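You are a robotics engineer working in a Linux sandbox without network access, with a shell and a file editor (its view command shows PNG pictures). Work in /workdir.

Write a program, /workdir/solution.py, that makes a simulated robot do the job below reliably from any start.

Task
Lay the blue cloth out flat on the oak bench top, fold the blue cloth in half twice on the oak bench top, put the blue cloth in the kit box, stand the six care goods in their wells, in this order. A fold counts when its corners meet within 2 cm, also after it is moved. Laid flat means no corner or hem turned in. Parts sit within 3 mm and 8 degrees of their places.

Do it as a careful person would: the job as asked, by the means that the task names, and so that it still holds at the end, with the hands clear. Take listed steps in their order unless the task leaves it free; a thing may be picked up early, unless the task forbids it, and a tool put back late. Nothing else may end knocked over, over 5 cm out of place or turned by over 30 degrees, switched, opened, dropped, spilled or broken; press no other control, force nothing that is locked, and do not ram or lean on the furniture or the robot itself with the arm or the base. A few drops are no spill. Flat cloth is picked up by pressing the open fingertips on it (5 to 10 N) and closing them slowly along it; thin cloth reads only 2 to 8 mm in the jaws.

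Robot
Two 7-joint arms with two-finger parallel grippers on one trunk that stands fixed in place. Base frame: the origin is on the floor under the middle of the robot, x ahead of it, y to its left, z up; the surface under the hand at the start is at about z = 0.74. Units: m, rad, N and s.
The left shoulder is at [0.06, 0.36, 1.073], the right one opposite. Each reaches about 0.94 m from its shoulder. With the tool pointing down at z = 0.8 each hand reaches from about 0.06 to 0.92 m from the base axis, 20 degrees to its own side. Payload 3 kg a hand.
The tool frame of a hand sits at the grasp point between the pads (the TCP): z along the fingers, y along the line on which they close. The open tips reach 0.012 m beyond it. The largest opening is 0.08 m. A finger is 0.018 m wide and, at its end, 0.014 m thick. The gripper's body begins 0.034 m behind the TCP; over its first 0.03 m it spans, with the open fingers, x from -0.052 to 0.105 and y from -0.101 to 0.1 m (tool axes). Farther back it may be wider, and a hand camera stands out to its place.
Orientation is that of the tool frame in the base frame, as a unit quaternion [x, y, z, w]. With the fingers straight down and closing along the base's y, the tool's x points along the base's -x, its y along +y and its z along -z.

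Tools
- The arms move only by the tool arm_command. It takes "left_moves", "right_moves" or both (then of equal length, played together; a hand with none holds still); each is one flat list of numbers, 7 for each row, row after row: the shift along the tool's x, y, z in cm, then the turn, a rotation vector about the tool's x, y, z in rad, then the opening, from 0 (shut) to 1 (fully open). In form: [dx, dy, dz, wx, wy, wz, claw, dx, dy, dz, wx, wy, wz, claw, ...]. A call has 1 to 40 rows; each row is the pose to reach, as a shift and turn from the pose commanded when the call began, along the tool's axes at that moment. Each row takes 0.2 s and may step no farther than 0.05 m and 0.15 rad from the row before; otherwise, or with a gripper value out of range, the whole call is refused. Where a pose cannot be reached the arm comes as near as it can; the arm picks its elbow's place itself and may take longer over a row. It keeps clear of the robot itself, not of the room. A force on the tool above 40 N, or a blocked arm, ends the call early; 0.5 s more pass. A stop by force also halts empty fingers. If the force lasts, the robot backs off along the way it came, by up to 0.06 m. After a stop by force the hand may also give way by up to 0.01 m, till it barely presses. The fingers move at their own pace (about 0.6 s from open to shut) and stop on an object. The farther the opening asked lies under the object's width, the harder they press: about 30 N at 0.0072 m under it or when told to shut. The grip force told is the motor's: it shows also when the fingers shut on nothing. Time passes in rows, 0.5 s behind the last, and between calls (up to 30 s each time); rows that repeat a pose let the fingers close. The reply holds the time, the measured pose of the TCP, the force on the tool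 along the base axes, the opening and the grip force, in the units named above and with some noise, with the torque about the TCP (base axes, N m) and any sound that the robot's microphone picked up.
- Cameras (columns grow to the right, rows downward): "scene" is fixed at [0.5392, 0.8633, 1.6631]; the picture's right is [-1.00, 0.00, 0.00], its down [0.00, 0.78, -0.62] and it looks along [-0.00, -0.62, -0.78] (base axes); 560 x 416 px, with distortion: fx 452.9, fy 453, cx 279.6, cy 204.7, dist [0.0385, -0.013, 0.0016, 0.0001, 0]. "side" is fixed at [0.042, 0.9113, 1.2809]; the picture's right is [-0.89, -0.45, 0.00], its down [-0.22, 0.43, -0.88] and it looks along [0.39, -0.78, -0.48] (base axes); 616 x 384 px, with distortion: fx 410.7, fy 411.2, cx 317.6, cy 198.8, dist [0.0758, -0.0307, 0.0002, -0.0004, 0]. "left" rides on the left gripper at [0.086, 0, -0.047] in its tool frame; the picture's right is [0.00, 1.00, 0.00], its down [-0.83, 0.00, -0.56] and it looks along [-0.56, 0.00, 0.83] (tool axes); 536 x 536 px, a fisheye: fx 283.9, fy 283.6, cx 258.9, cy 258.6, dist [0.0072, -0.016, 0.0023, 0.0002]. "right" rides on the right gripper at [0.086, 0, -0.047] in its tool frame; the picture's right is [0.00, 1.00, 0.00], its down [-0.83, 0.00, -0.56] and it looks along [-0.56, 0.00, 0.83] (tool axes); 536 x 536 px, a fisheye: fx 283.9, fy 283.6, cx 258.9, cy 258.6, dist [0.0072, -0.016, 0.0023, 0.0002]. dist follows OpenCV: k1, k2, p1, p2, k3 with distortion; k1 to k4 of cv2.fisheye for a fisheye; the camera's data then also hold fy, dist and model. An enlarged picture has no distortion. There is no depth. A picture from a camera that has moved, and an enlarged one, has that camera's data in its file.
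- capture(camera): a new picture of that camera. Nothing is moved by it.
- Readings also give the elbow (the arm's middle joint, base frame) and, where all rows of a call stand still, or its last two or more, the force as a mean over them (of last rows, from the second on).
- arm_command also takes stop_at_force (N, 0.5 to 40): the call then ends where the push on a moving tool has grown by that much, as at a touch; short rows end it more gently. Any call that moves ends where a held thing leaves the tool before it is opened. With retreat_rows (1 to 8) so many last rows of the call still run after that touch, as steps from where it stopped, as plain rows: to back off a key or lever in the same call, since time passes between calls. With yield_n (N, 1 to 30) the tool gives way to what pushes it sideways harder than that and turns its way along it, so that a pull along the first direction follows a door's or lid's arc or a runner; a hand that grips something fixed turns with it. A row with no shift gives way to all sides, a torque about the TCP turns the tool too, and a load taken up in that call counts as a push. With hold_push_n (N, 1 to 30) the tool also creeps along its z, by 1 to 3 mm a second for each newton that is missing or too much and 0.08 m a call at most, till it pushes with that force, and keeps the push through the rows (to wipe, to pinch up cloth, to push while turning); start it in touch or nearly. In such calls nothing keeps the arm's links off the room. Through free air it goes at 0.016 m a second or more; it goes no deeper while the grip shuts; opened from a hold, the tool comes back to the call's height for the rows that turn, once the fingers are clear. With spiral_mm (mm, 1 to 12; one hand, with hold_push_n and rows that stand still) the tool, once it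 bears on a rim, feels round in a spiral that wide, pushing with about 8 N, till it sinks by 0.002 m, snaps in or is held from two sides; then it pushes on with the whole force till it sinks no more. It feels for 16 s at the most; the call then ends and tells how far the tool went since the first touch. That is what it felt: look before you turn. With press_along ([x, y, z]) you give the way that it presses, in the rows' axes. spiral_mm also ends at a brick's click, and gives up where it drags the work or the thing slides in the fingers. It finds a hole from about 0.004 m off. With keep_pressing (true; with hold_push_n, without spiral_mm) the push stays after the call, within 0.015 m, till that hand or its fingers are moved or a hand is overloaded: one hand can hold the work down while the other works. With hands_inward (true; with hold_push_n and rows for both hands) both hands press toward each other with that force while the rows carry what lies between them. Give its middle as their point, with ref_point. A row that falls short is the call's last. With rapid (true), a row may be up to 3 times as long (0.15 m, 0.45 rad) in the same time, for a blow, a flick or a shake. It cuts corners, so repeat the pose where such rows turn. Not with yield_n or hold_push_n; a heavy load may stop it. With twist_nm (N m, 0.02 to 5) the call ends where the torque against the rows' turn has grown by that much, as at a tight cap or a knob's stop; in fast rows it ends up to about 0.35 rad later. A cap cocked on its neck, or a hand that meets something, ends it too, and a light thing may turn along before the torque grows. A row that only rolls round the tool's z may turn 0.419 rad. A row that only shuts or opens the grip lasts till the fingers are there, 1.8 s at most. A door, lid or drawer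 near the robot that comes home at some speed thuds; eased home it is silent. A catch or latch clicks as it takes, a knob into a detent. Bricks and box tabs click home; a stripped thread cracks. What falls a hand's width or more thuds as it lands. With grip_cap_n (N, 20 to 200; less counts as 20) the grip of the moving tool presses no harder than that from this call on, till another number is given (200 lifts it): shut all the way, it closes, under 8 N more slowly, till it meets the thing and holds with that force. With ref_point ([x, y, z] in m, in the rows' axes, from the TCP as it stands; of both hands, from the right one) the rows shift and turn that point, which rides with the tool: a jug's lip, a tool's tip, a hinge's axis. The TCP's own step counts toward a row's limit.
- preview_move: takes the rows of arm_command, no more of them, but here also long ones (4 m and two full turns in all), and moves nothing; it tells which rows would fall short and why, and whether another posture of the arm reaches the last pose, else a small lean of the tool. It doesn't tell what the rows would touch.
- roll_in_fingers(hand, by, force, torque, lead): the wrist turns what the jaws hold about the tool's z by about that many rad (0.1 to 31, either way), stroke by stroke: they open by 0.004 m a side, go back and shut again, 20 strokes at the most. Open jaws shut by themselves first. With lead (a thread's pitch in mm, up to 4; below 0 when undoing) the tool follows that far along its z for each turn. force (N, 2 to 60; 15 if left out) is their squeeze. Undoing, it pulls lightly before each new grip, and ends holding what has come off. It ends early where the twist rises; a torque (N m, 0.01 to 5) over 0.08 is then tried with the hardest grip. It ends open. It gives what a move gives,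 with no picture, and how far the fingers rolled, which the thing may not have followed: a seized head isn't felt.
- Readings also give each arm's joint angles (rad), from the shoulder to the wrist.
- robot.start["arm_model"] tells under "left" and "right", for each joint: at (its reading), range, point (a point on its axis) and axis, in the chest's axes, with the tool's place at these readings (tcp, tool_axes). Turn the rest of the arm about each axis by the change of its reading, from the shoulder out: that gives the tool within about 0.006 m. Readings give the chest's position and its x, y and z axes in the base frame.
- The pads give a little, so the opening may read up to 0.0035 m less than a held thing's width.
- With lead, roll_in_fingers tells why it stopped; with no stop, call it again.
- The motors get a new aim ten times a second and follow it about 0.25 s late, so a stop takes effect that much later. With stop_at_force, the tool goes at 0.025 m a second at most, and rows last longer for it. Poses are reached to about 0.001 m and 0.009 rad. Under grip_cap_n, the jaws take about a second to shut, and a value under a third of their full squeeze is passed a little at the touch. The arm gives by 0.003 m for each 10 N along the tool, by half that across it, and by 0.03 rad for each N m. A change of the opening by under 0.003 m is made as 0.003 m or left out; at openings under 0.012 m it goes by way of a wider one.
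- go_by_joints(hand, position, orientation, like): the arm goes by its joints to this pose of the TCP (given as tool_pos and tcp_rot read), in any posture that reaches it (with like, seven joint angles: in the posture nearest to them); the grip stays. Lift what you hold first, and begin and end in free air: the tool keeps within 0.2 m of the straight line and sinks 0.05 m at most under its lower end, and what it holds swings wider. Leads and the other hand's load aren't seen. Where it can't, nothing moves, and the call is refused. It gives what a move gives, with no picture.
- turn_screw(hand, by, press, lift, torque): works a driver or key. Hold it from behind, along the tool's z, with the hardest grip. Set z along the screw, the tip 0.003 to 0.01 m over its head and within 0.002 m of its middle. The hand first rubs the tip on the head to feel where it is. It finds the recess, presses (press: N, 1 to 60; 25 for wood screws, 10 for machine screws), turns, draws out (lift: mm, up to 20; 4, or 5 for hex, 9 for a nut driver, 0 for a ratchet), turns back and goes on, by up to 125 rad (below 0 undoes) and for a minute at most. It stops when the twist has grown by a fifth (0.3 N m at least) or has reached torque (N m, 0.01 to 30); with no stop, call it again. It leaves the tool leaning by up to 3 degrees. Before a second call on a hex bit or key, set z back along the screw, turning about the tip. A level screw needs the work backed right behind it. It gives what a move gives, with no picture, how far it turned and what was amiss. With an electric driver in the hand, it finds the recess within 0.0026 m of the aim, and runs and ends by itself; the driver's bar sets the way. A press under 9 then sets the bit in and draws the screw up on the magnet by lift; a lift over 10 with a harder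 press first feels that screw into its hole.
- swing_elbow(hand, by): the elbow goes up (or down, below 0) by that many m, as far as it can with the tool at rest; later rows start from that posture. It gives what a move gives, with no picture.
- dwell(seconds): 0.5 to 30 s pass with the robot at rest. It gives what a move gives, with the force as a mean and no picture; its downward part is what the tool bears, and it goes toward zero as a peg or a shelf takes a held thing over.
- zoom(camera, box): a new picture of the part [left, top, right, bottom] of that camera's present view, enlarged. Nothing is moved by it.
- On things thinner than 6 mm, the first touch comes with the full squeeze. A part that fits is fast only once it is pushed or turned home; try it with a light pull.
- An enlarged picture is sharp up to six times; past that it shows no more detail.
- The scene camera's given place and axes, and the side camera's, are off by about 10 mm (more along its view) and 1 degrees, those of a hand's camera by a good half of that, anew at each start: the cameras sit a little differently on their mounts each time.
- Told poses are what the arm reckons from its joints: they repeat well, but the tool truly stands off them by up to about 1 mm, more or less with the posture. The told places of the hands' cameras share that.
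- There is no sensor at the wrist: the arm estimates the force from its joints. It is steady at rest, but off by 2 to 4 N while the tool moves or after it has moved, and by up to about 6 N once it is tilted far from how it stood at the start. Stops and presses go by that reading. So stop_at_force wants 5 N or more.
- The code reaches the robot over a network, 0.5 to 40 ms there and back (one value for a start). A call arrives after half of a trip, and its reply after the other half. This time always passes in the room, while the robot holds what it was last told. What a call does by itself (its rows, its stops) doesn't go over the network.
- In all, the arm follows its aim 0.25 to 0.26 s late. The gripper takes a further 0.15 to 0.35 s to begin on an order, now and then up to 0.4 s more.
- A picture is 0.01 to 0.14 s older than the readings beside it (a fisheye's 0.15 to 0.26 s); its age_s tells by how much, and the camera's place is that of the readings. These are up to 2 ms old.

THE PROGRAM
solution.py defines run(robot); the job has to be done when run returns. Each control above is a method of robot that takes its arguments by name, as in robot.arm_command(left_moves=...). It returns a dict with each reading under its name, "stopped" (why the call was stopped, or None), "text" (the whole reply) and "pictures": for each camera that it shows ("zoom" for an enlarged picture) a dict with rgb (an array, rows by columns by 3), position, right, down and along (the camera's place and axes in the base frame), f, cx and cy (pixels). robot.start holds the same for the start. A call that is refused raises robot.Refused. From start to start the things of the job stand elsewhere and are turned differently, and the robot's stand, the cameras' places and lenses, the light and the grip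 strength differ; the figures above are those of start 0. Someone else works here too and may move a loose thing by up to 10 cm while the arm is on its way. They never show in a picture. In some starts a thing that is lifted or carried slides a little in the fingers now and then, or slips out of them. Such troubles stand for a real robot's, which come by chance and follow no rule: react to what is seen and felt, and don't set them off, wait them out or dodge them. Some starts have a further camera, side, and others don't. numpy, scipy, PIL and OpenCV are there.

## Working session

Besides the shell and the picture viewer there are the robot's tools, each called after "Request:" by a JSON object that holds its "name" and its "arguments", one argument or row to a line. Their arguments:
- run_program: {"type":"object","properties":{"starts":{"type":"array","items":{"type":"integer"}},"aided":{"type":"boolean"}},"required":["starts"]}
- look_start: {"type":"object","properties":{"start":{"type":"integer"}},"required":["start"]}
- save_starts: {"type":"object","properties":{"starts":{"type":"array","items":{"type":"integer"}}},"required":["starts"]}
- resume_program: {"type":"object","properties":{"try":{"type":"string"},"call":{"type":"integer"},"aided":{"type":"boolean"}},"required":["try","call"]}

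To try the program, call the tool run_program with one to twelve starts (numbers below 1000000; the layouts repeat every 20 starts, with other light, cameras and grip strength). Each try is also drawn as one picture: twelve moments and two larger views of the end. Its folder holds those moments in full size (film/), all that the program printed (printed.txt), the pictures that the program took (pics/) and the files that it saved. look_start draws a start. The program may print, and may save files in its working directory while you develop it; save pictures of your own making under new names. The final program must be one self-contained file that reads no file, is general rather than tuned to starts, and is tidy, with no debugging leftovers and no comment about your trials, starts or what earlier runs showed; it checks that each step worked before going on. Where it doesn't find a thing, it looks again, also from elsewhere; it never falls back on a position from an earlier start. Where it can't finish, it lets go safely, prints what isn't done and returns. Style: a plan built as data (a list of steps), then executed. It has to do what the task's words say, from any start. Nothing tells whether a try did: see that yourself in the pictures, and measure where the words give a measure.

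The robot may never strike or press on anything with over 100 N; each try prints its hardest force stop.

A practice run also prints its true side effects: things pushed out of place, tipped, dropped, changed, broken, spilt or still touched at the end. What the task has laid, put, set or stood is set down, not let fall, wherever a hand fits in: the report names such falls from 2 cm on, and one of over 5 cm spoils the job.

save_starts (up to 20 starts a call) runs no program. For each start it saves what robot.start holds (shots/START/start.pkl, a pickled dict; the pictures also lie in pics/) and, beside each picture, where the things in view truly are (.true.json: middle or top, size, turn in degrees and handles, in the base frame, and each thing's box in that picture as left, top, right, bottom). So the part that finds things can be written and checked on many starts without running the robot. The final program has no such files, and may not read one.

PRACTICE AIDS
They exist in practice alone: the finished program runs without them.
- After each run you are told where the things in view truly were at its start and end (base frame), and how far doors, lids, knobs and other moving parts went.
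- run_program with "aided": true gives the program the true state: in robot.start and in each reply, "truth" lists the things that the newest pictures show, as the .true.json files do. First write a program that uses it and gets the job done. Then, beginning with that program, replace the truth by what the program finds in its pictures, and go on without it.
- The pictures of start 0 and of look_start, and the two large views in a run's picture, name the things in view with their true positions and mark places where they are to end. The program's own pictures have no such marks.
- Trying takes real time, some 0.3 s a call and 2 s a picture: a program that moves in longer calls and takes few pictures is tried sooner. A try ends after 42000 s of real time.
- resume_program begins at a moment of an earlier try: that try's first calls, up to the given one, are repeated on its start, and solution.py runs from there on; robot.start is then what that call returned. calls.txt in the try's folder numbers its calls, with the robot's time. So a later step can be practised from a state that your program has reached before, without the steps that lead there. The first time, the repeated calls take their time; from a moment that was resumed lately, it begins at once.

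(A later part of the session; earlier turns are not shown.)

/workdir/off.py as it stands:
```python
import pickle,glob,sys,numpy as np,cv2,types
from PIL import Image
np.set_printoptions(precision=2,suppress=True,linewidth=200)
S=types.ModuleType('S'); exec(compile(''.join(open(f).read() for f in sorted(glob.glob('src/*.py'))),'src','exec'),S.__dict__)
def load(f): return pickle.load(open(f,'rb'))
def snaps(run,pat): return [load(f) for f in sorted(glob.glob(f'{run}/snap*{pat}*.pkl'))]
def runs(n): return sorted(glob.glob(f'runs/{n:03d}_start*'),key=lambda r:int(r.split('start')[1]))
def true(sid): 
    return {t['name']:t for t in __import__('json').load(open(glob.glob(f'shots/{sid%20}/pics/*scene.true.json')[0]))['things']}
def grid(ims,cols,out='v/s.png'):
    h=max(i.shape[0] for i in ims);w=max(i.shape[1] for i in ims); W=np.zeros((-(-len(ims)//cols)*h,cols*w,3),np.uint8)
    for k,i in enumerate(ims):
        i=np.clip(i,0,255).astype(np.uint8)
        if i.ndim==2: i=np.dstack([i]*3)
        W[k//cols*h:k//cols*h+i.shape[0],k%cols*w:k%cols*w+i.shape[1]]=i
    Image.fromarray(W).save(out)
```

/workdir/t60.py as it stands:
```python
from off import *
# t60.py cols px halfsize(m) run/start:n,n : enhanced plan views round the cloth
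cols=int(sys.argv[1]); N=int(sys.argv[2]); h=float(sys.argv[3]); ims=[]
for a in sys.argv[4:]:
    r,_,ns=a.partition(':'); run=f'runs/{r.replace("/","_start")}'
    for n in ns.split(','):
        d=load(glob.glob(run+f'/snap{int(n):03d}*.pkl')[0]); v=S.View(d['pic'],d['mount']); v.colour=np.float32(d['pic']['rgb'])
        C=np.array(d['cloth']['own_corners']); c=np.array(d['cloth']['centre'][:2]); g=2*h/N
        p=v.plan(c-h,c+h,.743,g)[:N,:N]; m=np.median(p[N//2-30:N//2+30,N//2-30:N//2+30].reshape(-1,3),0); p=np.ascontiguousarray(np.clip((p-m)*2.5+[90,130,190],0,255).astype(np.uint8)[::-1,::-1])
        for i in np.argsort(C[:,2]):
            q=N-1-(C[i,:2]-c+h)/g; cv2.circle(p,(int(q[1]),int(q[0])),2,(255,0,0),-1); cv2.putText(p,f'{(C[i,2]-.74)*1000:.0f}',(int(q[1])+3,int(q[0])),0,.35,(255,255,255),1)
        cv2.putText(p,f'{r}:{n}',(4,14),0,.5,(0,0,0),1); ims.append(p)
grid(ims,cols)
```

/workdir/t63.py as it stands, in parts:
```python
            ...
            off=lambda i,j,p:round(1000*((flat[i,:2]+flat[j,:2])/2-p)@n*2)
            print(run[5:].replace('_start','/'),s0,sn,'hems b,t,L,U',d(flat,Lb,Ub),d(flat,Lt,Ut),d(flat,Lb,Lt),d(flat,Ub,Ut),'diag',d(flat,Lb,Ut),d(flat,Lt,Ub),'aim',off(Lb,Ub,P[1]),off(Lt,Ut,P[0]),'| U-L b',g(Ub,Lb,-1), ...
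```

```bash
cd /workdir; python3 t60.py 4 380 .2 077/129:24,25 077/134:30,31 077/135:23,24 077/124:34,35 065/102:23,24 061/81:51,52
```

```text
(no output)
```

View /workdir/v/s.png

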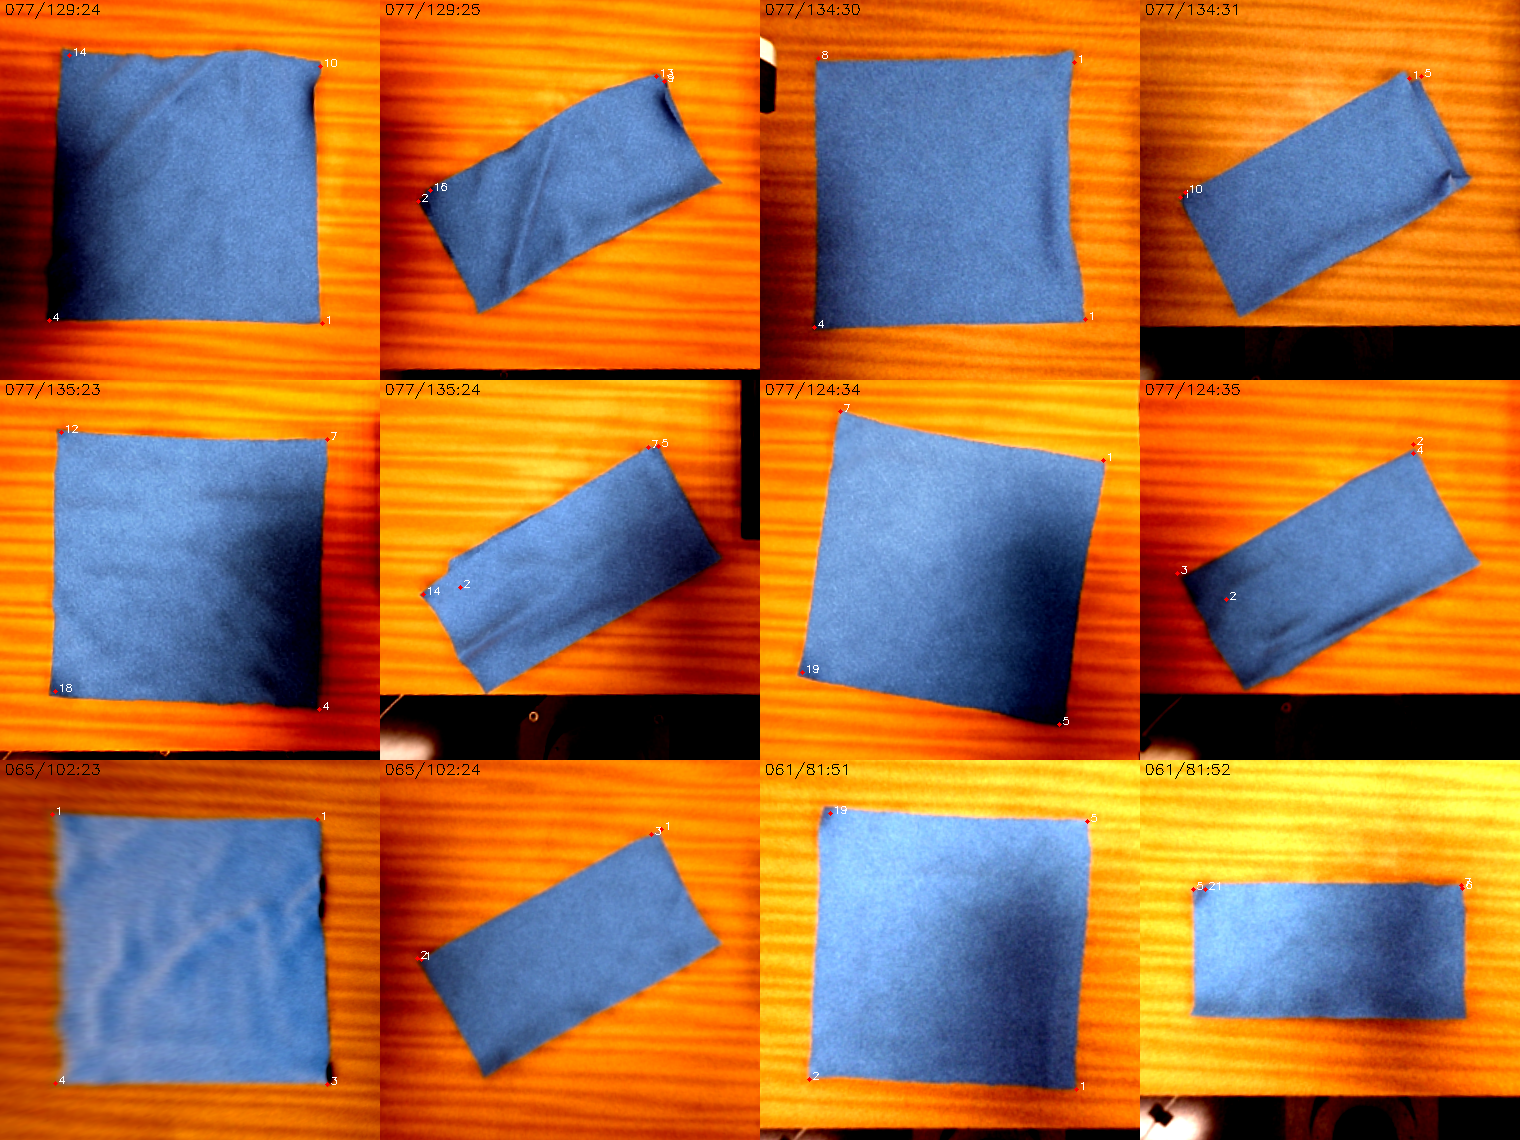

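```bash
cd /workdir; sed -i "s/,hold); flat=None/,'z Lb,Lt,Ub,Ut',I(flat[[Lb,Lt,Ub,Ut],2]-.74)); flat=None/" t63.py; python3 t63.py 061 065 077 | sed 's/hems b,t,L,U//; s/aim.*| //' ; diff <(cat src_065/d_shape.py src_065/g_cloth.py) <(cat src/d_shape.py src/g_cloth.py) | grep '^<' | head -60
```

```text
061/80 32 33  279 285 283 284 diag 397 403 U-L b [-1, 8] t [-1, 3] L,U 287 285 z Lb,Lt,Ub,Ut [5, 2, 4, 2]
061/81 51 52  282 281 281 272 diag 390 399 U-L b [-2, 3] t [-13, 0] L,U 284 269 z Lb,Lt,Ub,Ut [1, 2, 5, 19]
061/82 32 33  276 283 281 277 diag 401 389 U-L b [-12, -5] t [-1, 1] L,U 286 274 z Lb,Lt,Ub,Ut [1, 1, 22, 1]
061/83 25 26  280 284 285 284 diag 401 399 U-L b [-2, 1] t [1, 4] L,U 285 284 z Lb,Lt,Ub,Ut [11, 2, 11, 1]
061/83 41 42  286 283 285 288 diag 404 404 U-L b [0, 5] t [0, 3] L,U 287 287 z Lb,Lt,Ub,Ut [1, 3, 1, 1]
061/84 26 27  283 275 281 285 diag 406 389 U-L b [-8, 3] t [36, 32] L,U 257 285 z Lb,Lt,Ub,Ut [9, 16, 1, 1]
061/85 36 37  278 280 280 277 diag 399 389 U-L b [-6, -5] t [-1, 5] L,U 284 278 z Lb,Lt,Ub,Ut [3, 2, 18, 1]
061/86 21 22  285 275 286 285 diag 399 401 U-L b [-2, 0] t [-3, 2] L,U 287 282 z Lb,Lt,Ub,Ut [3, 4, 1, 1]
061/87 26 27  279 283 282 276 diag 400 392 U-L b [-8, 5] t [4, 5] L,U 283 279 z Lb,Lt,Ub,Ut [1, 2, 1, 1]
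061/87 40 41  278 280 283 284 diag 396 400 U-L b [7, 6] t [-11, 18] L,U 286 282 z Lb,Lt,Ub,Ut [12, 4, 4, 9]
061/88 28 29  285 285 281 280 diag 403 397 U-L b [-9, 6] t [3, 2] L,U 285 279 z Lb,Lt,Ub,Ut [1, 1, 4, 6]
061/88 43 44  281 283 283 284 diag 400 400 U-L b [9, -12] t [-7, 4] L,U 281 283 z Lb,Lt,Ub,Ut [5, 1, 1, 1]
061/89 25 26  281 286 284 285 diag 396 408 U-L b [5, 4] t [-8, 5] L,U 287 284 z Lb,Lt,Ub,Ut [11, 1, 5, 1]
061/89 41 42  281 280 282 284 diag 398 400 U-L b [1, 6] t [0, 7] L,U 283 284 z Lb,Lt,Ub,Ut [7, 1, 3, 1]
061/90 26 27  275 280 280 287 diag 386 407 U-L b [4, 3] t [-5, 4] L,U 287 286 z Lb,Lt,Ub,Ut [17, 5, 1, 1]
061/92 42 43  282 287 281 283 diag 396 405 U-L b [2, 0] t [-1, 3] L,U 284 285 z Lb,Lt,Ub,Ut [12, 1, 7, 1]
065/100 53 54  281 280 286 285 diag 398 403 U-L b [2, 7] t [-5, 4] L,U 286 283 z Lb,Lt,Ub,Ut [1, 1, 1, 10]
065/101 28 29  285 283 287 285 diag 406 400 U-L b [-1, 0] t [-1, 5] L,U 286 284 z Lb,Lt,Ub,Ut [5, 4, 5, 2]
065/102 23 24  279 284 287 279 diag 407 392 U-L b [-11, 0] t [3, 3] L,U 287 279 z Lb,Lt,Ub,Ut [3, 4, 1, 1]
065/102 42 43  281 280 285 279 diag 398 398 U-L b [-4, 8] t [-6, 6] L,U 286 277 z Lb,Lt,Ub,Ut [1, 5, 5, 9]
065/103 41 42  282 279 279 281 diag 391 402 U-L b [10, 3] t [-4, 0] L,U 277 283 z Lb,Lt,Ub,Ut [1, 1, 4, 9]
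065/108 38 39  285 282 282 283 diag 400 401 U-L b [2, 0] t [-4, 3] L,U 285 284 z Lb,Lt,Ub,Ut [4, 10, 4, 1]
065/111 52 53  281 273 286 280 diag 391 401 U-L b [1, 5] t [-8, 0] L,U 288 281 z Lb,Lt,Ub,Ut [1, 5, 1, 12]
065/113 27 28  280 276 276 279 diag 384 401 U-L b [12, -3] t [-11, 3] L,U 278 279 z Lb,Lt,Ub,Ut [5, 1, 2, 14]
065/117 30 31  283 285 286 285 diag 402 404 U-L b [10, 25] t [4, 4] L,U 270 283 z Lb,Lt,Ub,Ut [4, 4, 5, 1]
065/119 21 22  284 286 286 281 diag 395 409 U-L b [5, 4] t [-11, 5] L,U 288 283 z Lb,Lt,Ub,Ut [4, 3, 4, 1]
065/119 37 38  284 279 282 281 diag 399 397 U-L b [-2, 4] t [-5, 2] L,U 287 280 z Lb,Lt,Ub,Ut [5, 4, 1, 12]
077/120 30 31  281 285 279 283 diag 401 397 U-L b [-5, 6] t [4, 2] L,U 284 282 z Lb,Lt,Ub,Ut [4, 1, 1, 3]
077/122 25 26  281 285 286 282 diag 405 397 U-L b [-8, 3] t [0, 2] L,U 289 281 z Lb,Lt,Ub,Ut [8, 3, 6, 1]
077/124 34 35  282 278 276 282 diag 402 388 U-L b [5, 8] t [28, 50] L,U 250 283 z Lb,Lt,Ub,Ut [5, 19, 1, 7]
077/124 51 52  283 278 279 285 diag 402 394 U-L b [2, 4] t [-1, 6] L,U 286 287 z Lb,Lt,Ub,Ut [1, 18, 3, 4]
077/126 24 25  283 284 286 280 diag 402 400 U-L b [-6, 2] t [-5, 5] L,U 288 277 z Lb,Lt,Ub,Ut [6, 1, 2, 2]
077/126 36 37  285 280 283 282 diag 400 399 U-L b [-5, 4] t [0, 4] L,U 287 282 z Lb,Lt,Ub,Ut [1, 6, 2, 3]
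077/129 24 25  271 279 287 264 diag 388 391 U-L b [-6, 8] t [-16, 5] L,U 288 267 z Lb,Lt,Ub,Ut [1, 4, 10, 14]
077/129 35 36  285 285 284 286 diag 404 402 U-L b [0, 2] t [0, 6] L,U 285 286 z Lb,Lt,Ub,Ut [1, 1, 7, 1]
077/130 23 24  281 283 280 283 diag 391 406 U-L b [10, -16] t [-13, -1] L,U 280 277 z Lb,Lt,Ub,Ut [4, 1, 10, 1]
077/130 42 43  283 281 283 285 diag 398 403 U-L b [1, 3] t [-3, 5] L,U 286 284 z Lb,Lt,Ub,Ut [7, 1, 4, 5]
077/132 26 27  282 282 286 283 diag 405 396 U-L b [-4, 1] t [2, 0] L,U 288 287 z Lb,Lt,Ub,Ut [4, 1, 1, 1]
077/134 30 31  270 283 286 269 diag 393 391 U-L b [-12, 4] t [-7, 2] L,U 283 265 z Lb,Lt,Ub,Ut [1, 4, 1, 8]
077/135 23 24  284 273 278 280 diag 398 390 U-L b [-9, 5] t [37, 15] L,U 255 283 z Lb,Lt,Ub,Ut [4, 18, 7, 12]
077/135 33 34  278 277 278 274 diag 398 385 U-L b [-15, 3] t [26, 9] L,U 267 278 z Lb,Lt,Ub,Ut [1, 16, 11, 8]
077/136 17 18  276 279 285 278 diag 393 398 U-L b [2, 3] t [-8, 14] L,U 287 281 z Lb,Lt,Ub,Ut [4, 3, 1, 3]
077/138 26 27  287 281 286 283 diag 406 398 U-L b [-6, 3] t [3, 3] L,U 285 282 z Lb,Lt,Ub,Ut [5, 3, 1, 2]
077/138 39 40  281 285 285 284 diag 397 406 U-L b [5, 2] t [-8, 7] L,U 287 284 z Lb,Lt,Ub,Ut [1, 4, 1, 1]
<     def curls(self):
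<         """The corners of the flat cloth, each with how far it sticks out when seen at a slant from across the cloth."""
<         flat, found = self.shape, []
<         self.arms.travel({h: camera_at(flat.centre + [0, 0.36 * SIDE[h]], -SIDE[h] * np.pi / 2, 0.2, 0.45) for h in HANDS},
<                          within=0.06, rest=1)
<         for hand in HANDS:
<             slanted = self.outline_in(self.arms.look(hand))
<             if not slanted or slanted.share < 0.8:
<                 raise Trouble("the cloth is not to be seen from the side")
<             far = sorted(flat.frame, key=lambda corner: corner[1] * SIDE[hand])[:2]
<             found += [(-slanted.tip_at(corner).short, corner) for corner in far]
<         return found
< 
<         """Pushes up an arch of cloth and shuts the fingers on it once they are off the bench, so that it stays upright."""
<         self.rub(dict.fromkeys(poses, STILL), 0.028, 7, 20, lead=6, rest=4)
<         self.arms.set_gap(poses, 0.0)
< CURL = 0.009                    # a corner that sticks out farther in a slanted view stands up, and would turn in
<         allowed_curl = CURL
<                     curl, corner = max(self.cloth.curls(), key=lambda found: found[0])
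<                     if curl < allowed_curl or self.arms.clock() > GIVE_UP - 300:
<                         return
<                     allowed_curl += 0.002
<                     self.rehang(shape, curled=corner)
<                 elif ends := self.next_stroke(shape):
<     def rehang(self, shape, curled=None):
<         elif curled is not None:
<             avoid, dislike = [2 * shape.centre - curled], 3.0
< SCOOP_GAP = 0.034
< SCOOP_DEPTH = 0.022             # of the finger that stands on the pack, from the pack's edge
<         cloth.pinch(poses, {"right": -way * SCOOP_GAP / 2}, force=6, level=PRESS + 0.004)
```

```bash
cd /workdir; ls; wc -l src/*.py; cat build.sh; cat src/g_cloth.py
```

```text
build.sh
cam.py
dev
g_cloth_before_two.py
kin.py
lg.sh
lint.py
m1.txt
m2.txt
mock.py
mock2.py
mounts6.pkl
odd.sh
off.py
pics
queue.txt
r.sh
rr.sh
rs.sh
runs
sh2.py
sheet.py
shots
solution.py
src
src_037
src_053
src_060
src_065
src_old
start0
sumrun.sh
sumstarts.py
t1.py
t10.py
t11.py
t12.py
t13.py
t14.py
t15.py
t16.py
t17.py
t18.py
t19.py
t2.py
t20.py
t21.py
t22.py
t23.py
t24.py
t25.py
t26.py
t27.py
t28.py
t29.py
t3.py
t30.py
t31.py
t32.py
t33.py
t34.py
t35.py
t36.py
t37.py
t38.py
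t39.py
t39b.py
t4.py
t40.py
t41.py
t42.py
t43.py
t44.py
t45.py
t46.py
t47.py
t48.py
t49.py
t5.py
t50.py
t51.py
t52.py
t53.py
t54.py
t55.py
t56.py
t57.py
t58.py
t59.py
t6.py
t60.py
t61.py
t62.py
t63.py
t7.py
t8.py
t9.py
v
  391 src/a_core.py
   63 src/b_bench.py
  220 src/c_find.py
  127 src/d_shape.py
  191 src/e_room.py
  331 src/f_goods.py
  464 src/g_cloth.py
   59 src/h_plan.py
 1846 total
#!/bin/sh
cd /workdir; F=""; for n in "$@"; do F="$F dev/$n.py"; done; cat src/[a-y]*.py dev/hooks.py $F > solution.py; python3 lint.py


# ---------------------------------------------------------------- handling the cloth

# heights of the fingertips over the bench: short of the cloth, just clear of one layer, bearing on it
HOVER, SKIM, PRESS = 0.006, 0.0032, 0.001
PINCH_GAP = 0.044
SWINGS = (0, -0.4, 0.4, -0.8, 0.8)
STILL = np.zeros(2)


class Cloth:
    """Looks at the cloth, pinches it and lets it go."""

    def __init__(self, arms, room):
        self.arms, self.room = arms, room
        self.shape = None
        self.shunned = []           # hands and places at which a pinch has just failed

    def outline_in(self, view, grain=0.001):
        room = self.room
        low, high = room.edges[[0, 2]] + 0.003, room.edges[[1, 3]] - 0.003
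        plan = view.plan(low, high, BENCH_Z + 0.002, grain)
        blue = ((warmth(plan) < -0.02) & (plan[..., 1] > plan[..., 0])).astype(np.uint8)
        box = room.bay + turned([(-0.11, -0.11), (-0.11, 0.11), (0.22, 0.11), (0.22, -0.11)], room.box_heading())
        in_box = cv2.fillConvexPoly(np.zeros_like(blue), np.int32((box - low)[:, ::-1] / grain), 1)
        blue &= (in_box == 0) | (plan[..., 1] > 1.28 * plan[..., 0] + 3)
        found = outlines(cv2.morphologyEx(blue, cv2.MORPH_OPEN, np.ones((3, 3))), low, grain)
        outline, area = max(found, key=lambda f: f[1], default=(None, 0.0))
        return Shape(outline) if area > 0.004 else None

    def aside(self, hand):
        """Where a hand waits while the other one works on the cloth."""
        return Pose(0.58, self.room.work[1] + 0.44 * SIDE[hand], 0.96, -SIDE[hand] * np.pi / 2)

    def see(self, around=None):
        """Finds the cloth's outline from above; looks from elsewhere if it is not under the camera."""
        work = self.room.work
        if around is None:
            around = work if self.shape else work + [0, 0.15]
        for shift in ((0, 0), (0, 0.25), (0, -0.25), (0.15, 0.1), (-0.1, 0.1)):
            above = {h: view_pose(h, around - [0, 0.02 * SIDE[h]], -SIDE[h] * np.pi / 2, 0.38, 0.45) for h in HANDS}
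            hand, other = sorted(HANDS, key=lambda h: norm(camera_place(above[h])[:2] - around) + 0.015 * SIDE[h])
            self.shape = self.outline_in(self.arms.look_from(hand, {other: self.aside(other), hand: above[hand]}))
            if self.shape and norm(self.shape.middle - around) < 0.13:
                return self.shape
            around = self.shape.middle if self.shape else work + shift
        raise Trouble("the cloth is not to be seen")

    def pinch_poses(self, hand, xy, ridge, gap, swings=(0,)):
        """Poses that pinch up a ridge of about this heading at xy, the plainest first, with their cost."""
        middle, options = middle_yaw(hand, xy), []
        cramped = 4 * max(0.42 - norm(xy - SHOULDER[hand][:2]), 0.0)
        shunned = any(h == hand and norm(xy - place) < 0.01 for h, place in self.shunned)
        for flip, swing, pitch in product((0, np.pi), swings, (0, -0.15, 0.15, -0.3, 0.3, 0.45)):
            pose = over_bench(pitched(xy, 0, wrap(ridge + flip + swing, middle), pitch, gap), HOVER)
            if in_reach(hand, pose) and self.room.clearance(pose) > 0.004 and not shunned:
                options.append((cramped + 0.5 * abs(swing) + abs(pitch) + 0.03 * abs(pose.yaw - middle), pose))
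        return sorted(options)

    def pinch_one(self, hand, *spot):
        options = self.pinch_poses(hand, *spot)
        if not options:
            raise Trouble(f"the {hand} hand cannot reach the cloth")
        return {hand: options[0][1]}

    def pinch_pair(self, spots, swings=(0,), turn=0.0):
        """The cost of poses for both hands that leave room between the arms, and the poses (None if there are none)."""
        options = [[(cost, pose, arm_balls(hand, pose)) for cost, pose in self.pinch_poses(hand, *spot, swings)
                    if abs(pose.yaw + turn - middle_yaw(hand, self.room.work + [0, 0.12 * SIDE[hand]])) < 2.3]
                   for hand, spot in zip(HANDS, spots)]
        for left, right in sorted(product(*options), key=lambda pair: pair[0][0] + pair[1][0]):
            if room_between(left[2], right[2]) > 0.029:
                return left[0] + right[0], dict(left=left[1], right=right[1])
        return np.inf, None

    def come_down(self, poses, level=PRESS):
        """Brings the fingertips down to this level, two hands from outside; an idle hand steps aside."""
        if not poses:
            raise Trouble("the hands cannot both reach the cloth")
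        arms = self.arms
        self.shunned += [(h, xy_of(p)) for h, p in poses.items()]
        ways = {h: arms.route(h, self.aside(h)) for h in HANDS}
        for hand, pose in poses.items():
            outside, above = (within_reach(hand, shifted(pose, by, 0.09)) for by in (apart(poses, hand), (0, 0)))
            ways[hand] = arms.route(hand, outside._replace(z=CLEAR_Z)) + [above, over_bench(pose, 0.018)]
        arms.go(ways)
        self.settle(poses, np.linspace(level + 0.006, level, 5))

    def settle(self, poses, levels):
        """Lowers the fingertips level by level: a press that begins in free air, or fast, would bounce."""
        self.arms.move({h: [over_bench(p, level) for level in levels] for h, p in poses.items()})

    def rub(self, slides, gap, rows, force, lead=2, rest=2):
        """Presses on the cloth while each hand slides that far and its fingers go to this gap."""
        poses = {h: self.arms.pose(h) for h in slides}
        self.arms.move({h: [shifted(p, slides[h] * k)._replace(gap=p.gap + (gap - p.gap) * k) for k in np.linspace(0, 1, rows)]
                        for h, p in poses.items()}, lead=lead, rest=rest, hold_push_n=force)

    def pinch(self, poses, drifts=None, force=7, level=PRESS):
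        """Presses the open fingertips on the cloth and shuts them slowly, drifting so that no hem is strained."""
        self.come_down(poses, level)
        self.rub(drifts or dict.fromkeys(poses, STILL), 0.0, 9, force, rest=6)
        self.lift(poses, 0.03)
        self.check_hold(poses)

    def gather(self, poses):
        """Pinches up two plies: from wide open, and pressing so firmly that the lower one comes along."""
        self.come_down(poses)
        self.rub(dict.fromkeys(poses, STILL), 0.0, 11, 20, lead=6, rest=6)
        self.lift(poses, 0.016, step=0.006, rest=1)
        self.check_hold(poses)

    def lift(self, hands, height, **options):
        self.arms.move({h: [shifted(self.arms.pose(h), (0, 0), height)] for h in hands}, **options)

    def check_hold(self, hands):
        if min(map(self.arms.gap, hands)) < 0.0007:
            raise Trouble("the cloth is not in the fingers")
        self.shunned = []

    def press_and_slide(self, slides, gap):
        """Irons the cloth under the hands while they slide and their fingers open; then takes them off it."""
        self.settle({h: self.arms.pose(h) for h in slides}, (SKIM, 0.002, PRESS))
        self.rub(slides, gap, 6, 6)
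        self.ease_off(slides, 0.0035)

    def ease_off(self, hands, height):
        """Takes the push away slowly, or the cloth would snap back."""
        self.lift(hands, height, step=height / 6)
        self.rise(hands)

    def rise(self, hands):
        poses = {h: self.arms.pose(h) for h in hands}
        self.arms.go({h: [within_reach(h, shifted(p, by, dz)) for by, dz in (((0, 0), 0.07), (apart(poses, h), 0.10))]
                      for h, p in poses.items()}, step=0.025)
        self.shunned = []

    def carry(self, poses, stations, width=None):
        """The ways of one hand, or of two as a pair, through stations (middle, height over the bench, turn so far)."""
        ways = {hand: [] for hand in poses}
        for (middle, height, turn), (hand, pose) in product(stations, poses.items()):
            offset = xy_of(pose) - middle_of(poses)
            xy = middle + turned(offset * width / 2 / norm(offset) if width else offset, turn)
            moved = Pose(*xy, BENCH_Z + height, pose.yaw + turn, *turned(pose[4:6], turn), 0.0)
            ways[hand].append(within_reach(hand, moved))
        return ways

    def let_go(self):
        """Lowers the cloth if it hangs from a hand, opens the fingers and takes the hands away."""
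        arms = self.arms
        holding = [h for h in HANDS if arms.asked_gap[h] == 0 and arms.gap(h) > 0.0007]
        if holding:
            arms.move({h: [within_reach(h, arms.pose(h)._replace(z=min(arms.pose(h).z, BENCH_Z + 0.05)))] for h in holding})
            arms.set_gap(holding, 0.04)
        arms.part_hands()


def over_bench(pose, level):
    """The pose at the height that leaves its fingertips this far over the bench."""
    lean = norm(np.array(pose[4:6]))
    return pose._replace(z=BENCH_Z + level + TIP * np.cos(lean) + 0.009 * np.sin(lean))


def middle_of(poses):
    return np.mean([xy_of(pose) for pose in poses.values()], axis=0)


def apart(poses, hand):
    """A step away from the other hand, if there is one: the longer, the closer they are."""
    offset = xy_of(poses[hand]) - middle_of(poses)
    return (len(poses) - 1) * np.clip(0.15 - norm(offset), 0.02, 0.09) * unit(heading(offset))


# ---------------------------------------------------------------- spreading the cloth

GIVE_UP = 3000                  # s on the robot's clock, after which the cloth is not laid out anew


class Spreader:
    """Works on the cloth until it lies flat."""

    def __init__(self, cloth):
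        self.cloth, self.arms, self.room = cloth, cloth.arms, cloth.room
        self.begin()

    def begin(self):
        self.held = []              # the places at which the cloth was last let go
        self.over = False           # whether it was turned over then, which leaves the held hem turned in
        self.ironed = []            # the directions in which it was ironed since
        self.skimmed = []           # the turned-in tips that were skimmed since
        self.largest = 0.0          # the share of its area that has shown at best
        self.stalls = 0             # how often in a row that has not grown

    def spread(self):
        self.begin()
        while self.arms.clock() < GIVE_UP:
            try:
                shape = self.cloth.see()
                if len(self.ironed) >= 2 and shape.is_flat(0.011 + 0.001 * len(self.ironed)):
                    return
                if ends := self.next_stroke(shape):
                    self.stroke(ends)
                else:
                    self.rehang(shape)
            except Trouble as trouble:
                print("while spreading the cloth:", trouble)
                self.cloth.let_go()
        raise Trouble("the cloth does not lie flat")

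    def next_stroke(self, shape):
        """The two opposite tips to stroke next, or None if stroking will not help."""
        def may_yield(tip):
            return tip.short > BLUNT and all(tip.short < old.short - 0.004 or norm(tip.xy - old.xy) > 0.07
                                             for old in self.skimmed)

        def urge(ends):
            across = ends[0].xy - ends[1].xy
            times = sum(abs(across @ way) > 0.25 for way in self.ironed)
            return (times == 0) - norm(across) - 0.008 * times

        if not shape.lies_open():
            return None
        diagonals = [shape.tips()[first::2] for first in (0, 1)]
        if shape.flaps():
            return next((ends for ends in diagonals if any(map(may_yield, ends))), None)
        if shape.is_nearly_square() and norm(shape.sides[0]) > CLOTH_SIDE - 0.012 and not self.over and len(self.ironed) < 4:
            return max(diagonals, key=urge)
        return None

    def stroke(self, ends):
        """Skims two opposite tips outward. If neither is turned in, it irons them and draws their diagonal straight."""
        cloth = self.cloth
        flaps = [tip for tip in ends if tip.short > BLUNT]
        tips = dict(zip(HANDS, sorted(ends, key=lambda tip: -tip.xy[1])))
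        across = tips["left"].xy - tips["right"].xy
        outward = {h: SIDE[h] * across / norm(across) for h in HANDS}
        depth = {h: max(0.055, 2 * tip.short + 0.022) for h, tip in tips.items()}
        self.skimmed += flaps
        self.ironed += [] if flaps else [outward["left"]]
        poses = cloth.pinch_pair([(tips[h].xy - depth[h] * outward[h], heading(across), 0.0) for h in HANDS], SWINGS)[1]
        cloth.come_down(poses, SKIM)
        beyond = 0.012 if flaps else -0.014
        self.arms.move({h: [over_bench(shifted(p, (depth[h] + beyond) * outward[h]), SKIM)] for h, p in poses.items()},
                       step=0.008)
        if flaps:
            cloth.rise(poses)
        else:
            slack = np.clip(CLOTH_SIDE * np.sqrt(2) - 0.002 - norm(across), 0.002, 0.08)
            cloth.press_and_slide({h: slack / 2 * outward[h] for h in HANDS}, 0.0)

    def rehang(self, shape):
        """Hangs the cloth by two corners and lays it down; the other way up if a hanging corner stayed turned under."""
        self.stalls = 0 if shape.share > self.largest + 0.04 else self.stalls + 1
        self.largest, self.ironed, self.skimmed = max(self.largest, shape.share), [], []
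        tucks = [tip.xy for tip in shape.flaps() if self.held and norm(tip.xy - self.held).min() > 0.15]
        over = bool(tucks) and not self.over
        if over:
            avoid, dislike = tucks, 1.5
        else:
            avoid, dislike = self.held, 3.0 if self.over else 0.9 * (shape.share > 0.56)
        stuck = self.stalls >= (4 if shape.share < 0.7 else 9)
        poses = not stuck and self.best_pair(shape, avoid, dislike, deep=shape.share < 0.65 and self.stalls % 2)
        if poses:
            self.stretch_and_lay(shape, poses, over)
            self.held, self.over = [xy_of(self.arms.pose(hand)) for hand in HANDS], over
        else:
            self.begin()
            self.tow(shape, aloft=stuck)

    def best_pair(self, shape, avoid, dislike, deep):
        """The poses for the two vertices most worth holding, or None. One place to avoid costs `dislike`, two far more."""
        def merit_of(a, b):
            avoided = sum(any(norm(vertex.xy - xy) < 0.08 for xy in avoid) for vertex in (a, b))
            return pair_merit(shape, a, b) - dislike * avoided - 3 * (avoided == 2)

        pairs = [(merit_of(a, b), a, b) for a, b in permutations(shape.vertices, 2)
                 if norm(a.xy - b.xy) > 0.13 and abs(wrap(heading(a.xy - b.xy) - np.pi / 2)) < 1.62]
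        best = (max((pair[0] for pair in pairs), default=0) - 1.5 - (dislike + 0.5) * len(avoid), None)
        for merit, a, b in sorted(pairs, key=lambda pair: -pair[0]):
            if merit < best[0]:
                break
            spots = [spot_at(a, deep), spot_at(b, deep)]
            turn = wrap(np.pi / 2 - heading(spots[0][0] - spots[1][0]))
            cost, poses = self.cloth.pinch_pair(spots, SWINGS, turn)
            best = max(best, (merit - 0.8 * cost - 0.25 * abs(turn), poses), key=lambda option: option[0])
        return best[1]

    def tow(self, shape, aloft):
        """Drags the cloth to the work square; from the box's side, or if it is there already, it goes through the air."""
        cloth, work = self.cloth, self.room.work
        way = work - shape.middle
        hand = "right" if way[1] > 0.12 else "left"
        aloft = aloft or hand == "right" or norm(way) < 0.05
        ahead = shape.points[np.argmax((shape.points - shape.middle) @ way
                                       - 3 * np.abs(cross(shape.points - shape.middle, way)))]
        xy = shape.middle + (0.6 if aloft or shape.share > 0.4 else 0.1) * (ahead - shape.middle)
        poses = cloth.pinch_one(hand, xy, heading(way), 0.05, (0, -0.5, 0.5, -1.0, 1.0))
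        cloth.pinch(poses)
        if aloft:
            stations = [(xy, 0.30, 0), (work + [0.13, 0], 0.28, 0), (work - [0.11, 0], 0.03, 0)]
        else:
            stations = [(xy + way, 0.045, 0), (xy + way, 0.03, 0)]
        self.arms.go(cloth.carry(poses, stations), within=0.04)
        self.arms.set_gap([hand], 0.05)

    def stretch_and_lay(self, shape, poses, over):
        """Hangs the cloth from both hands, draws it taut and lays it down behind them, the other way up if `over`."""
        arms, cloth = self.arms, self.cloth
        across = xy_of(poses["left"]) - xy_of(poses["right"])
        turn = wrap(np.pi / 2 - heading(across))
        way = np.array([np.sign(cross(across, shape.middle - middle_of(poses))) * (-1 if over else 1), 0])
        give = {h: SIDE[h] * PINCH_GAP / 2 * abs(cross(unit(p.yaw), across)) / norm(across) for h, p in poses.items()}
        cloth.pinch(poses, {h: -give[h] * across / norm(across) * (norm(across) > 0.2) for h in HANDS})
        middle, end = middle_of(poses), self.room.work + way * (CLOTH_SIDE / 2 - 0.03)
        start = np.minimum(end - 0.33 * way + [0, 0.02], 0.80)
        arms.go(cloth.carry(poses, [(middle + (start - middle) * k ** 2, 0.10 + 0.21 * k ** 0.5, turn * k)
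                                    for k in np.linspace(0.1, 1, 5)], arms.span()), within=0.04)
        arms.move(cloth.carry(poses, [(start, 0.31, turn)], 0.35), step=0.005, stop_at_force=6)
        width = arms.span() - 0.005
        end[1] += max(0.0, width - 0.245) * 0.7
        slope = ((0, 0.29), (0.35, 0.235), (0.92, 0.035), (1, 0.03 if over else TIP + HOVER))
        arms.go(cloth.carry(poses, [(start + (end - start) * k, height, turn) for k, height in slope], width), step=0.035)
        if over:
            arms.set_gap(HANDS, PINCH_GAP)
            cloth.rise(HANDS)
        else:
            cloth.press_and_slide({h: 0.015 * way + [0, give[h]] for h in HANDS}, PINCH_GAP)


def spot_at(vertex, deep):
    """Where to pinch a vertex of the outline, the heading of the ridge, and the opening. A deep pinch takes one layer."""
    inset = 0.055 if deep else np.clip(0.027 / np.tan(vertex.angle / 2), 0.02, 0.035)
    return vertex.xy + inset * unit(vertex.inward), vertex.inward, PINCH_GAP


# ---------------------------------------------------------------- folding the cloth and putting it away

SLANT = 0.5                     # of the first fold, so that both arms find room side by side for the second one
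BOX_ENTRY = 0.11                # from the middle of the compartment
SCOOP_GAP = 0.038
SCOOP_DEPTH = 0.026             # of the finger that stands on the pack, from the pack's edge
SCOOP_LEAN = 0.12               # brings the other finger down to the bench

# how a hanging fold is laid down: where the hands end, the way they go there and how far, and the height they start at
Lay = namedtuple("Lay", "end way sweep height")


def stations_of(lay, poses):
    turn = wrap(heading(lay.way) + np.pi / 2 - heading(xy_of(poses["left"]) - xy_of(poses["right"])), 0, np.pi)
    slope = ((lay.sweep, 0.17), (lay.sweep, lay.height), (0.13, 0.105), (0.015, 0.03), (0.0, 0.021))
    return [(lay.end - before * lay.way, height, turn) for before, height in slope]


def scoop_spot(shape, facing):
    """Where open fingers stand astride the pack's edge that faces this way, and that edge's own outward direction."""
    a, b = sorted((corner.xy for corner in shape.corners), key=lambda xy: xy @ facing)[2:]
    middle, way = (a + b) / 2, unit(wrap(heading(a - b) + np.pi / 2, heading(facing), np.pi))
    edge = shape.points[np.abs(cross(shape.points - middle, way)) < 0.01]
    return middle + way * (((edge - middle) @ way).max() - SCOOP_DEPTH + SCOOP_GAP / 2), way


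class Folder:
    """Folds the flat cloth twice and draws it into the box."""

    def __init__(self, cloth):
        self.cloth, self.arms, self.room = cloth, cloth.arms, cloth.room

    def strain(self, lay, poses):
        """How far the hands would have to lean to reach, plus a high price for too little room or bench."""
        ways = self.cloth.carry(poses, stations_of(lay, poses)[::2])
        lean = max(norm(p[4:6] - turned(poses[h][4:6], p.yaw - poses[h].yaw)) + 5 * (not in_reach(h, p))
                   for h in HANDS for p in ways[h])
        between = min(room_between(*map(arm_balls, HANDS, pair)) for pair in zip(ways["left"], ways["right"]))
        around = min(self.room.clearance(ways[h][-1]) for h in HANDS)
        on_bench = min(p.x for h in HANDS for p in ways[h]) - self.room.edges[0]
        return lean + 30 * max(0.029 - between, 0) + 100 * max(0.004 - around, 0) + 30 * max(0.025 - on_bench, 0)

    def easiest(self, options, poses):
        """Of these pairs of a price and a lay, the lay for which price and strain are least."""
        best = (np.inf, None)
        for price, lay in sorted(options, key=lambda option: option[0]):
            if price < best[0]:
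                best = min(best, (price + self.strain(lay, poses), lay), key=lambda option: option[0])
        return best[1]

    def hang_and_lay(self, lay, poses, width=None):
        """Lifts the cloth by a fold until both halves hang, and lays them down together, the fold leading."""
        arms, cloth = self.arms, self.cloth
        start, *slope = stations_of(lay, poses)
        arms.go(cloth.carry(poses, [(middle_of(poses), 0.17, 0), start], width), step=0.025, rest=2)
        cloth.check_hold(poses)
        arms.go(cloth.carry(poses, slope, width), step=0.025)

    def fold_first(self):
        """Pinches the middle line near both hems and lays the halves down towards the robot."""
        arms, cloth, room = self.arms, self.cloth, self.room
        centre, lines = cloth.shape.middle_lines()
        line = max(lines, key=lambda line: abs(line[1]))
        line = line * np.sign(line[1]) * (1 - PINCH_GAP / norm(line))
        poses = cloth.pinch_pair([(centre + SIDE[h] * line / 2, heading(line), PINCH_GAP) for h in HANDS])[1]
        cloth.pinch(poses)
        end = np.array([max(room.edges[0] + 0.085, 0.43), max(room.bay[1] + 0.25, 0.02)])
        lay = self.easiest([(3 * aside + 5 * (0.26 - sweep), Lay(end + [0, aside], -unit(SLANT), sweep, 0.15))
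                            for aside, sweep in product((0, 0.02, 0.05), (0.26, 0.22))], poses)
        self.hang_and_lay(lay, poses)
        arms.set_gap(poses, 0.03)
        arms.go({h: [within_reach(h, shifted(arms.pose(h), lay.way * 0.03, 0.02))] for h in poses}, step=0.02)
        cloth.rise(poses)
        if not cloth.see(lay.end - 0.07 * lay.way).is_oblong(CLOTH_SIDE / 2, CLOTH_SIDE, 0.012):
            raise Trouble("the halves do not lie on each other")

    def fold_second(self):
        """Gathers both plies on the oblong's middle line, and lays its halves down beside the box, the fold towards it."""
        arms, cloth, into = self.arms, self.cloth, self.room.box_heading()
        centre, lines = cloth.shape.middle_lines()
        ridge = wrap(heading(min(lines, key=norm)), SLANT, np.pi)
        poses = {h: over_bench(pitched(centre + 0.05 * SIDE[h] * unit(ridge), 0, wrap(yaw, middle_yaw(h, centre)), 0.4), HOVER)
                 for h, yaw in zip(HANDS, (ridge + np.pi, ridge))}
        entry = self.room.bay - BOX_ENTRY * unit(into)
        lay = self.easiest([(bend + 0.3 * gap + 5 * (0.26 - sweep),
                             Lay(entry - gap * unit(into + bend / 2), unit(into + bend), sweep, 0.16))
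                            for bend, gap, sweep in product(np.arange(0, 1, 0.1), (0.07, 0.12, 0.18, 0.25), (0.26, 0.22))], poses)
        cloth.gather(poses)
        self.hang_and_lay(lay, {h: arms.pose(h) for h in HANDS}, arms.span() + 0.002)
        arms.set_gap(poses, 0.02)
        cloth.rise(poses)
        if not cloth.see(lay.end - 0.06 * lay.way).is_pack(0.0085 + self.leeway()):
            raise Trouble("the quarters do not lie on each other")

    def leeway(self):
        """The checks ask for less once there is little time left to begin anew."""
        return np.interp(self.arms.clock(), (GIVE_UP - 900, GIVE_UP - 300), (0.0, 0.004))

    def stow(self):
        """Scoops up the pack's fold with the right hand and draws the pack over the rim into the box."""
        arms, cloth, room = self.arms, self.cloth, self.room
        room.look_at_box()
        into = unit(room.box_heading())
        xy, way = scoop_spot(cloth.shape, into)
        turn = wrap(heading(into) - heading(way))
        stations = [(xy + 0.015 * way, 0.055, 0)] + [
            (room.bay + into * along, height, turn)
            for along, height in ((-BOX_ENTRY, 0.067), (-0.02, 0.067), (0.045, 0.028), (0.062, 0.023))]
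        options = [(min(room.goods_clearance(p) for p in cloth.carry({"right": pose}, stations)["right"]), cost, pose)
                   for cost, pose in cloth.pinch_poses("right", xy, heading(way) + np.pi / 2, SCOOP_GAP)]
        if not options:
            raise Trouble("the right hand cannot reach the pack")
        poses = {"right": min(options, key=lambda option: option[1] - 50 * min(option[0], 0.015))[2]}
        cloth.pinch({"right": leant(poses["right"], -SCOOP_LEAN * way)}, {"right": -way * SCOOP_GAP / 2},
                    force=6, level=PRESS + 0.004)
        arms.go(cloth.carry(poses, stations), step=0.02)
        arms.set_gap(poses, 0.024)
        cloth.rise(poses)
        room.look_at_box()
        self.check_stowed()

    def check_stowed(self, within=0.013):
        room = self.room
        shape = self.cloth.see(room.bay)
        if np.abs(turned(shape.points - room.bay, -room.box_heading())).max() > BAY_SIDE / 2:
            raise Trouble("the cloth is not inside the box")
        if not shape.is_pack(within + self.leeway()):
            raise Trouble("the cloth has not stayed folded")
```

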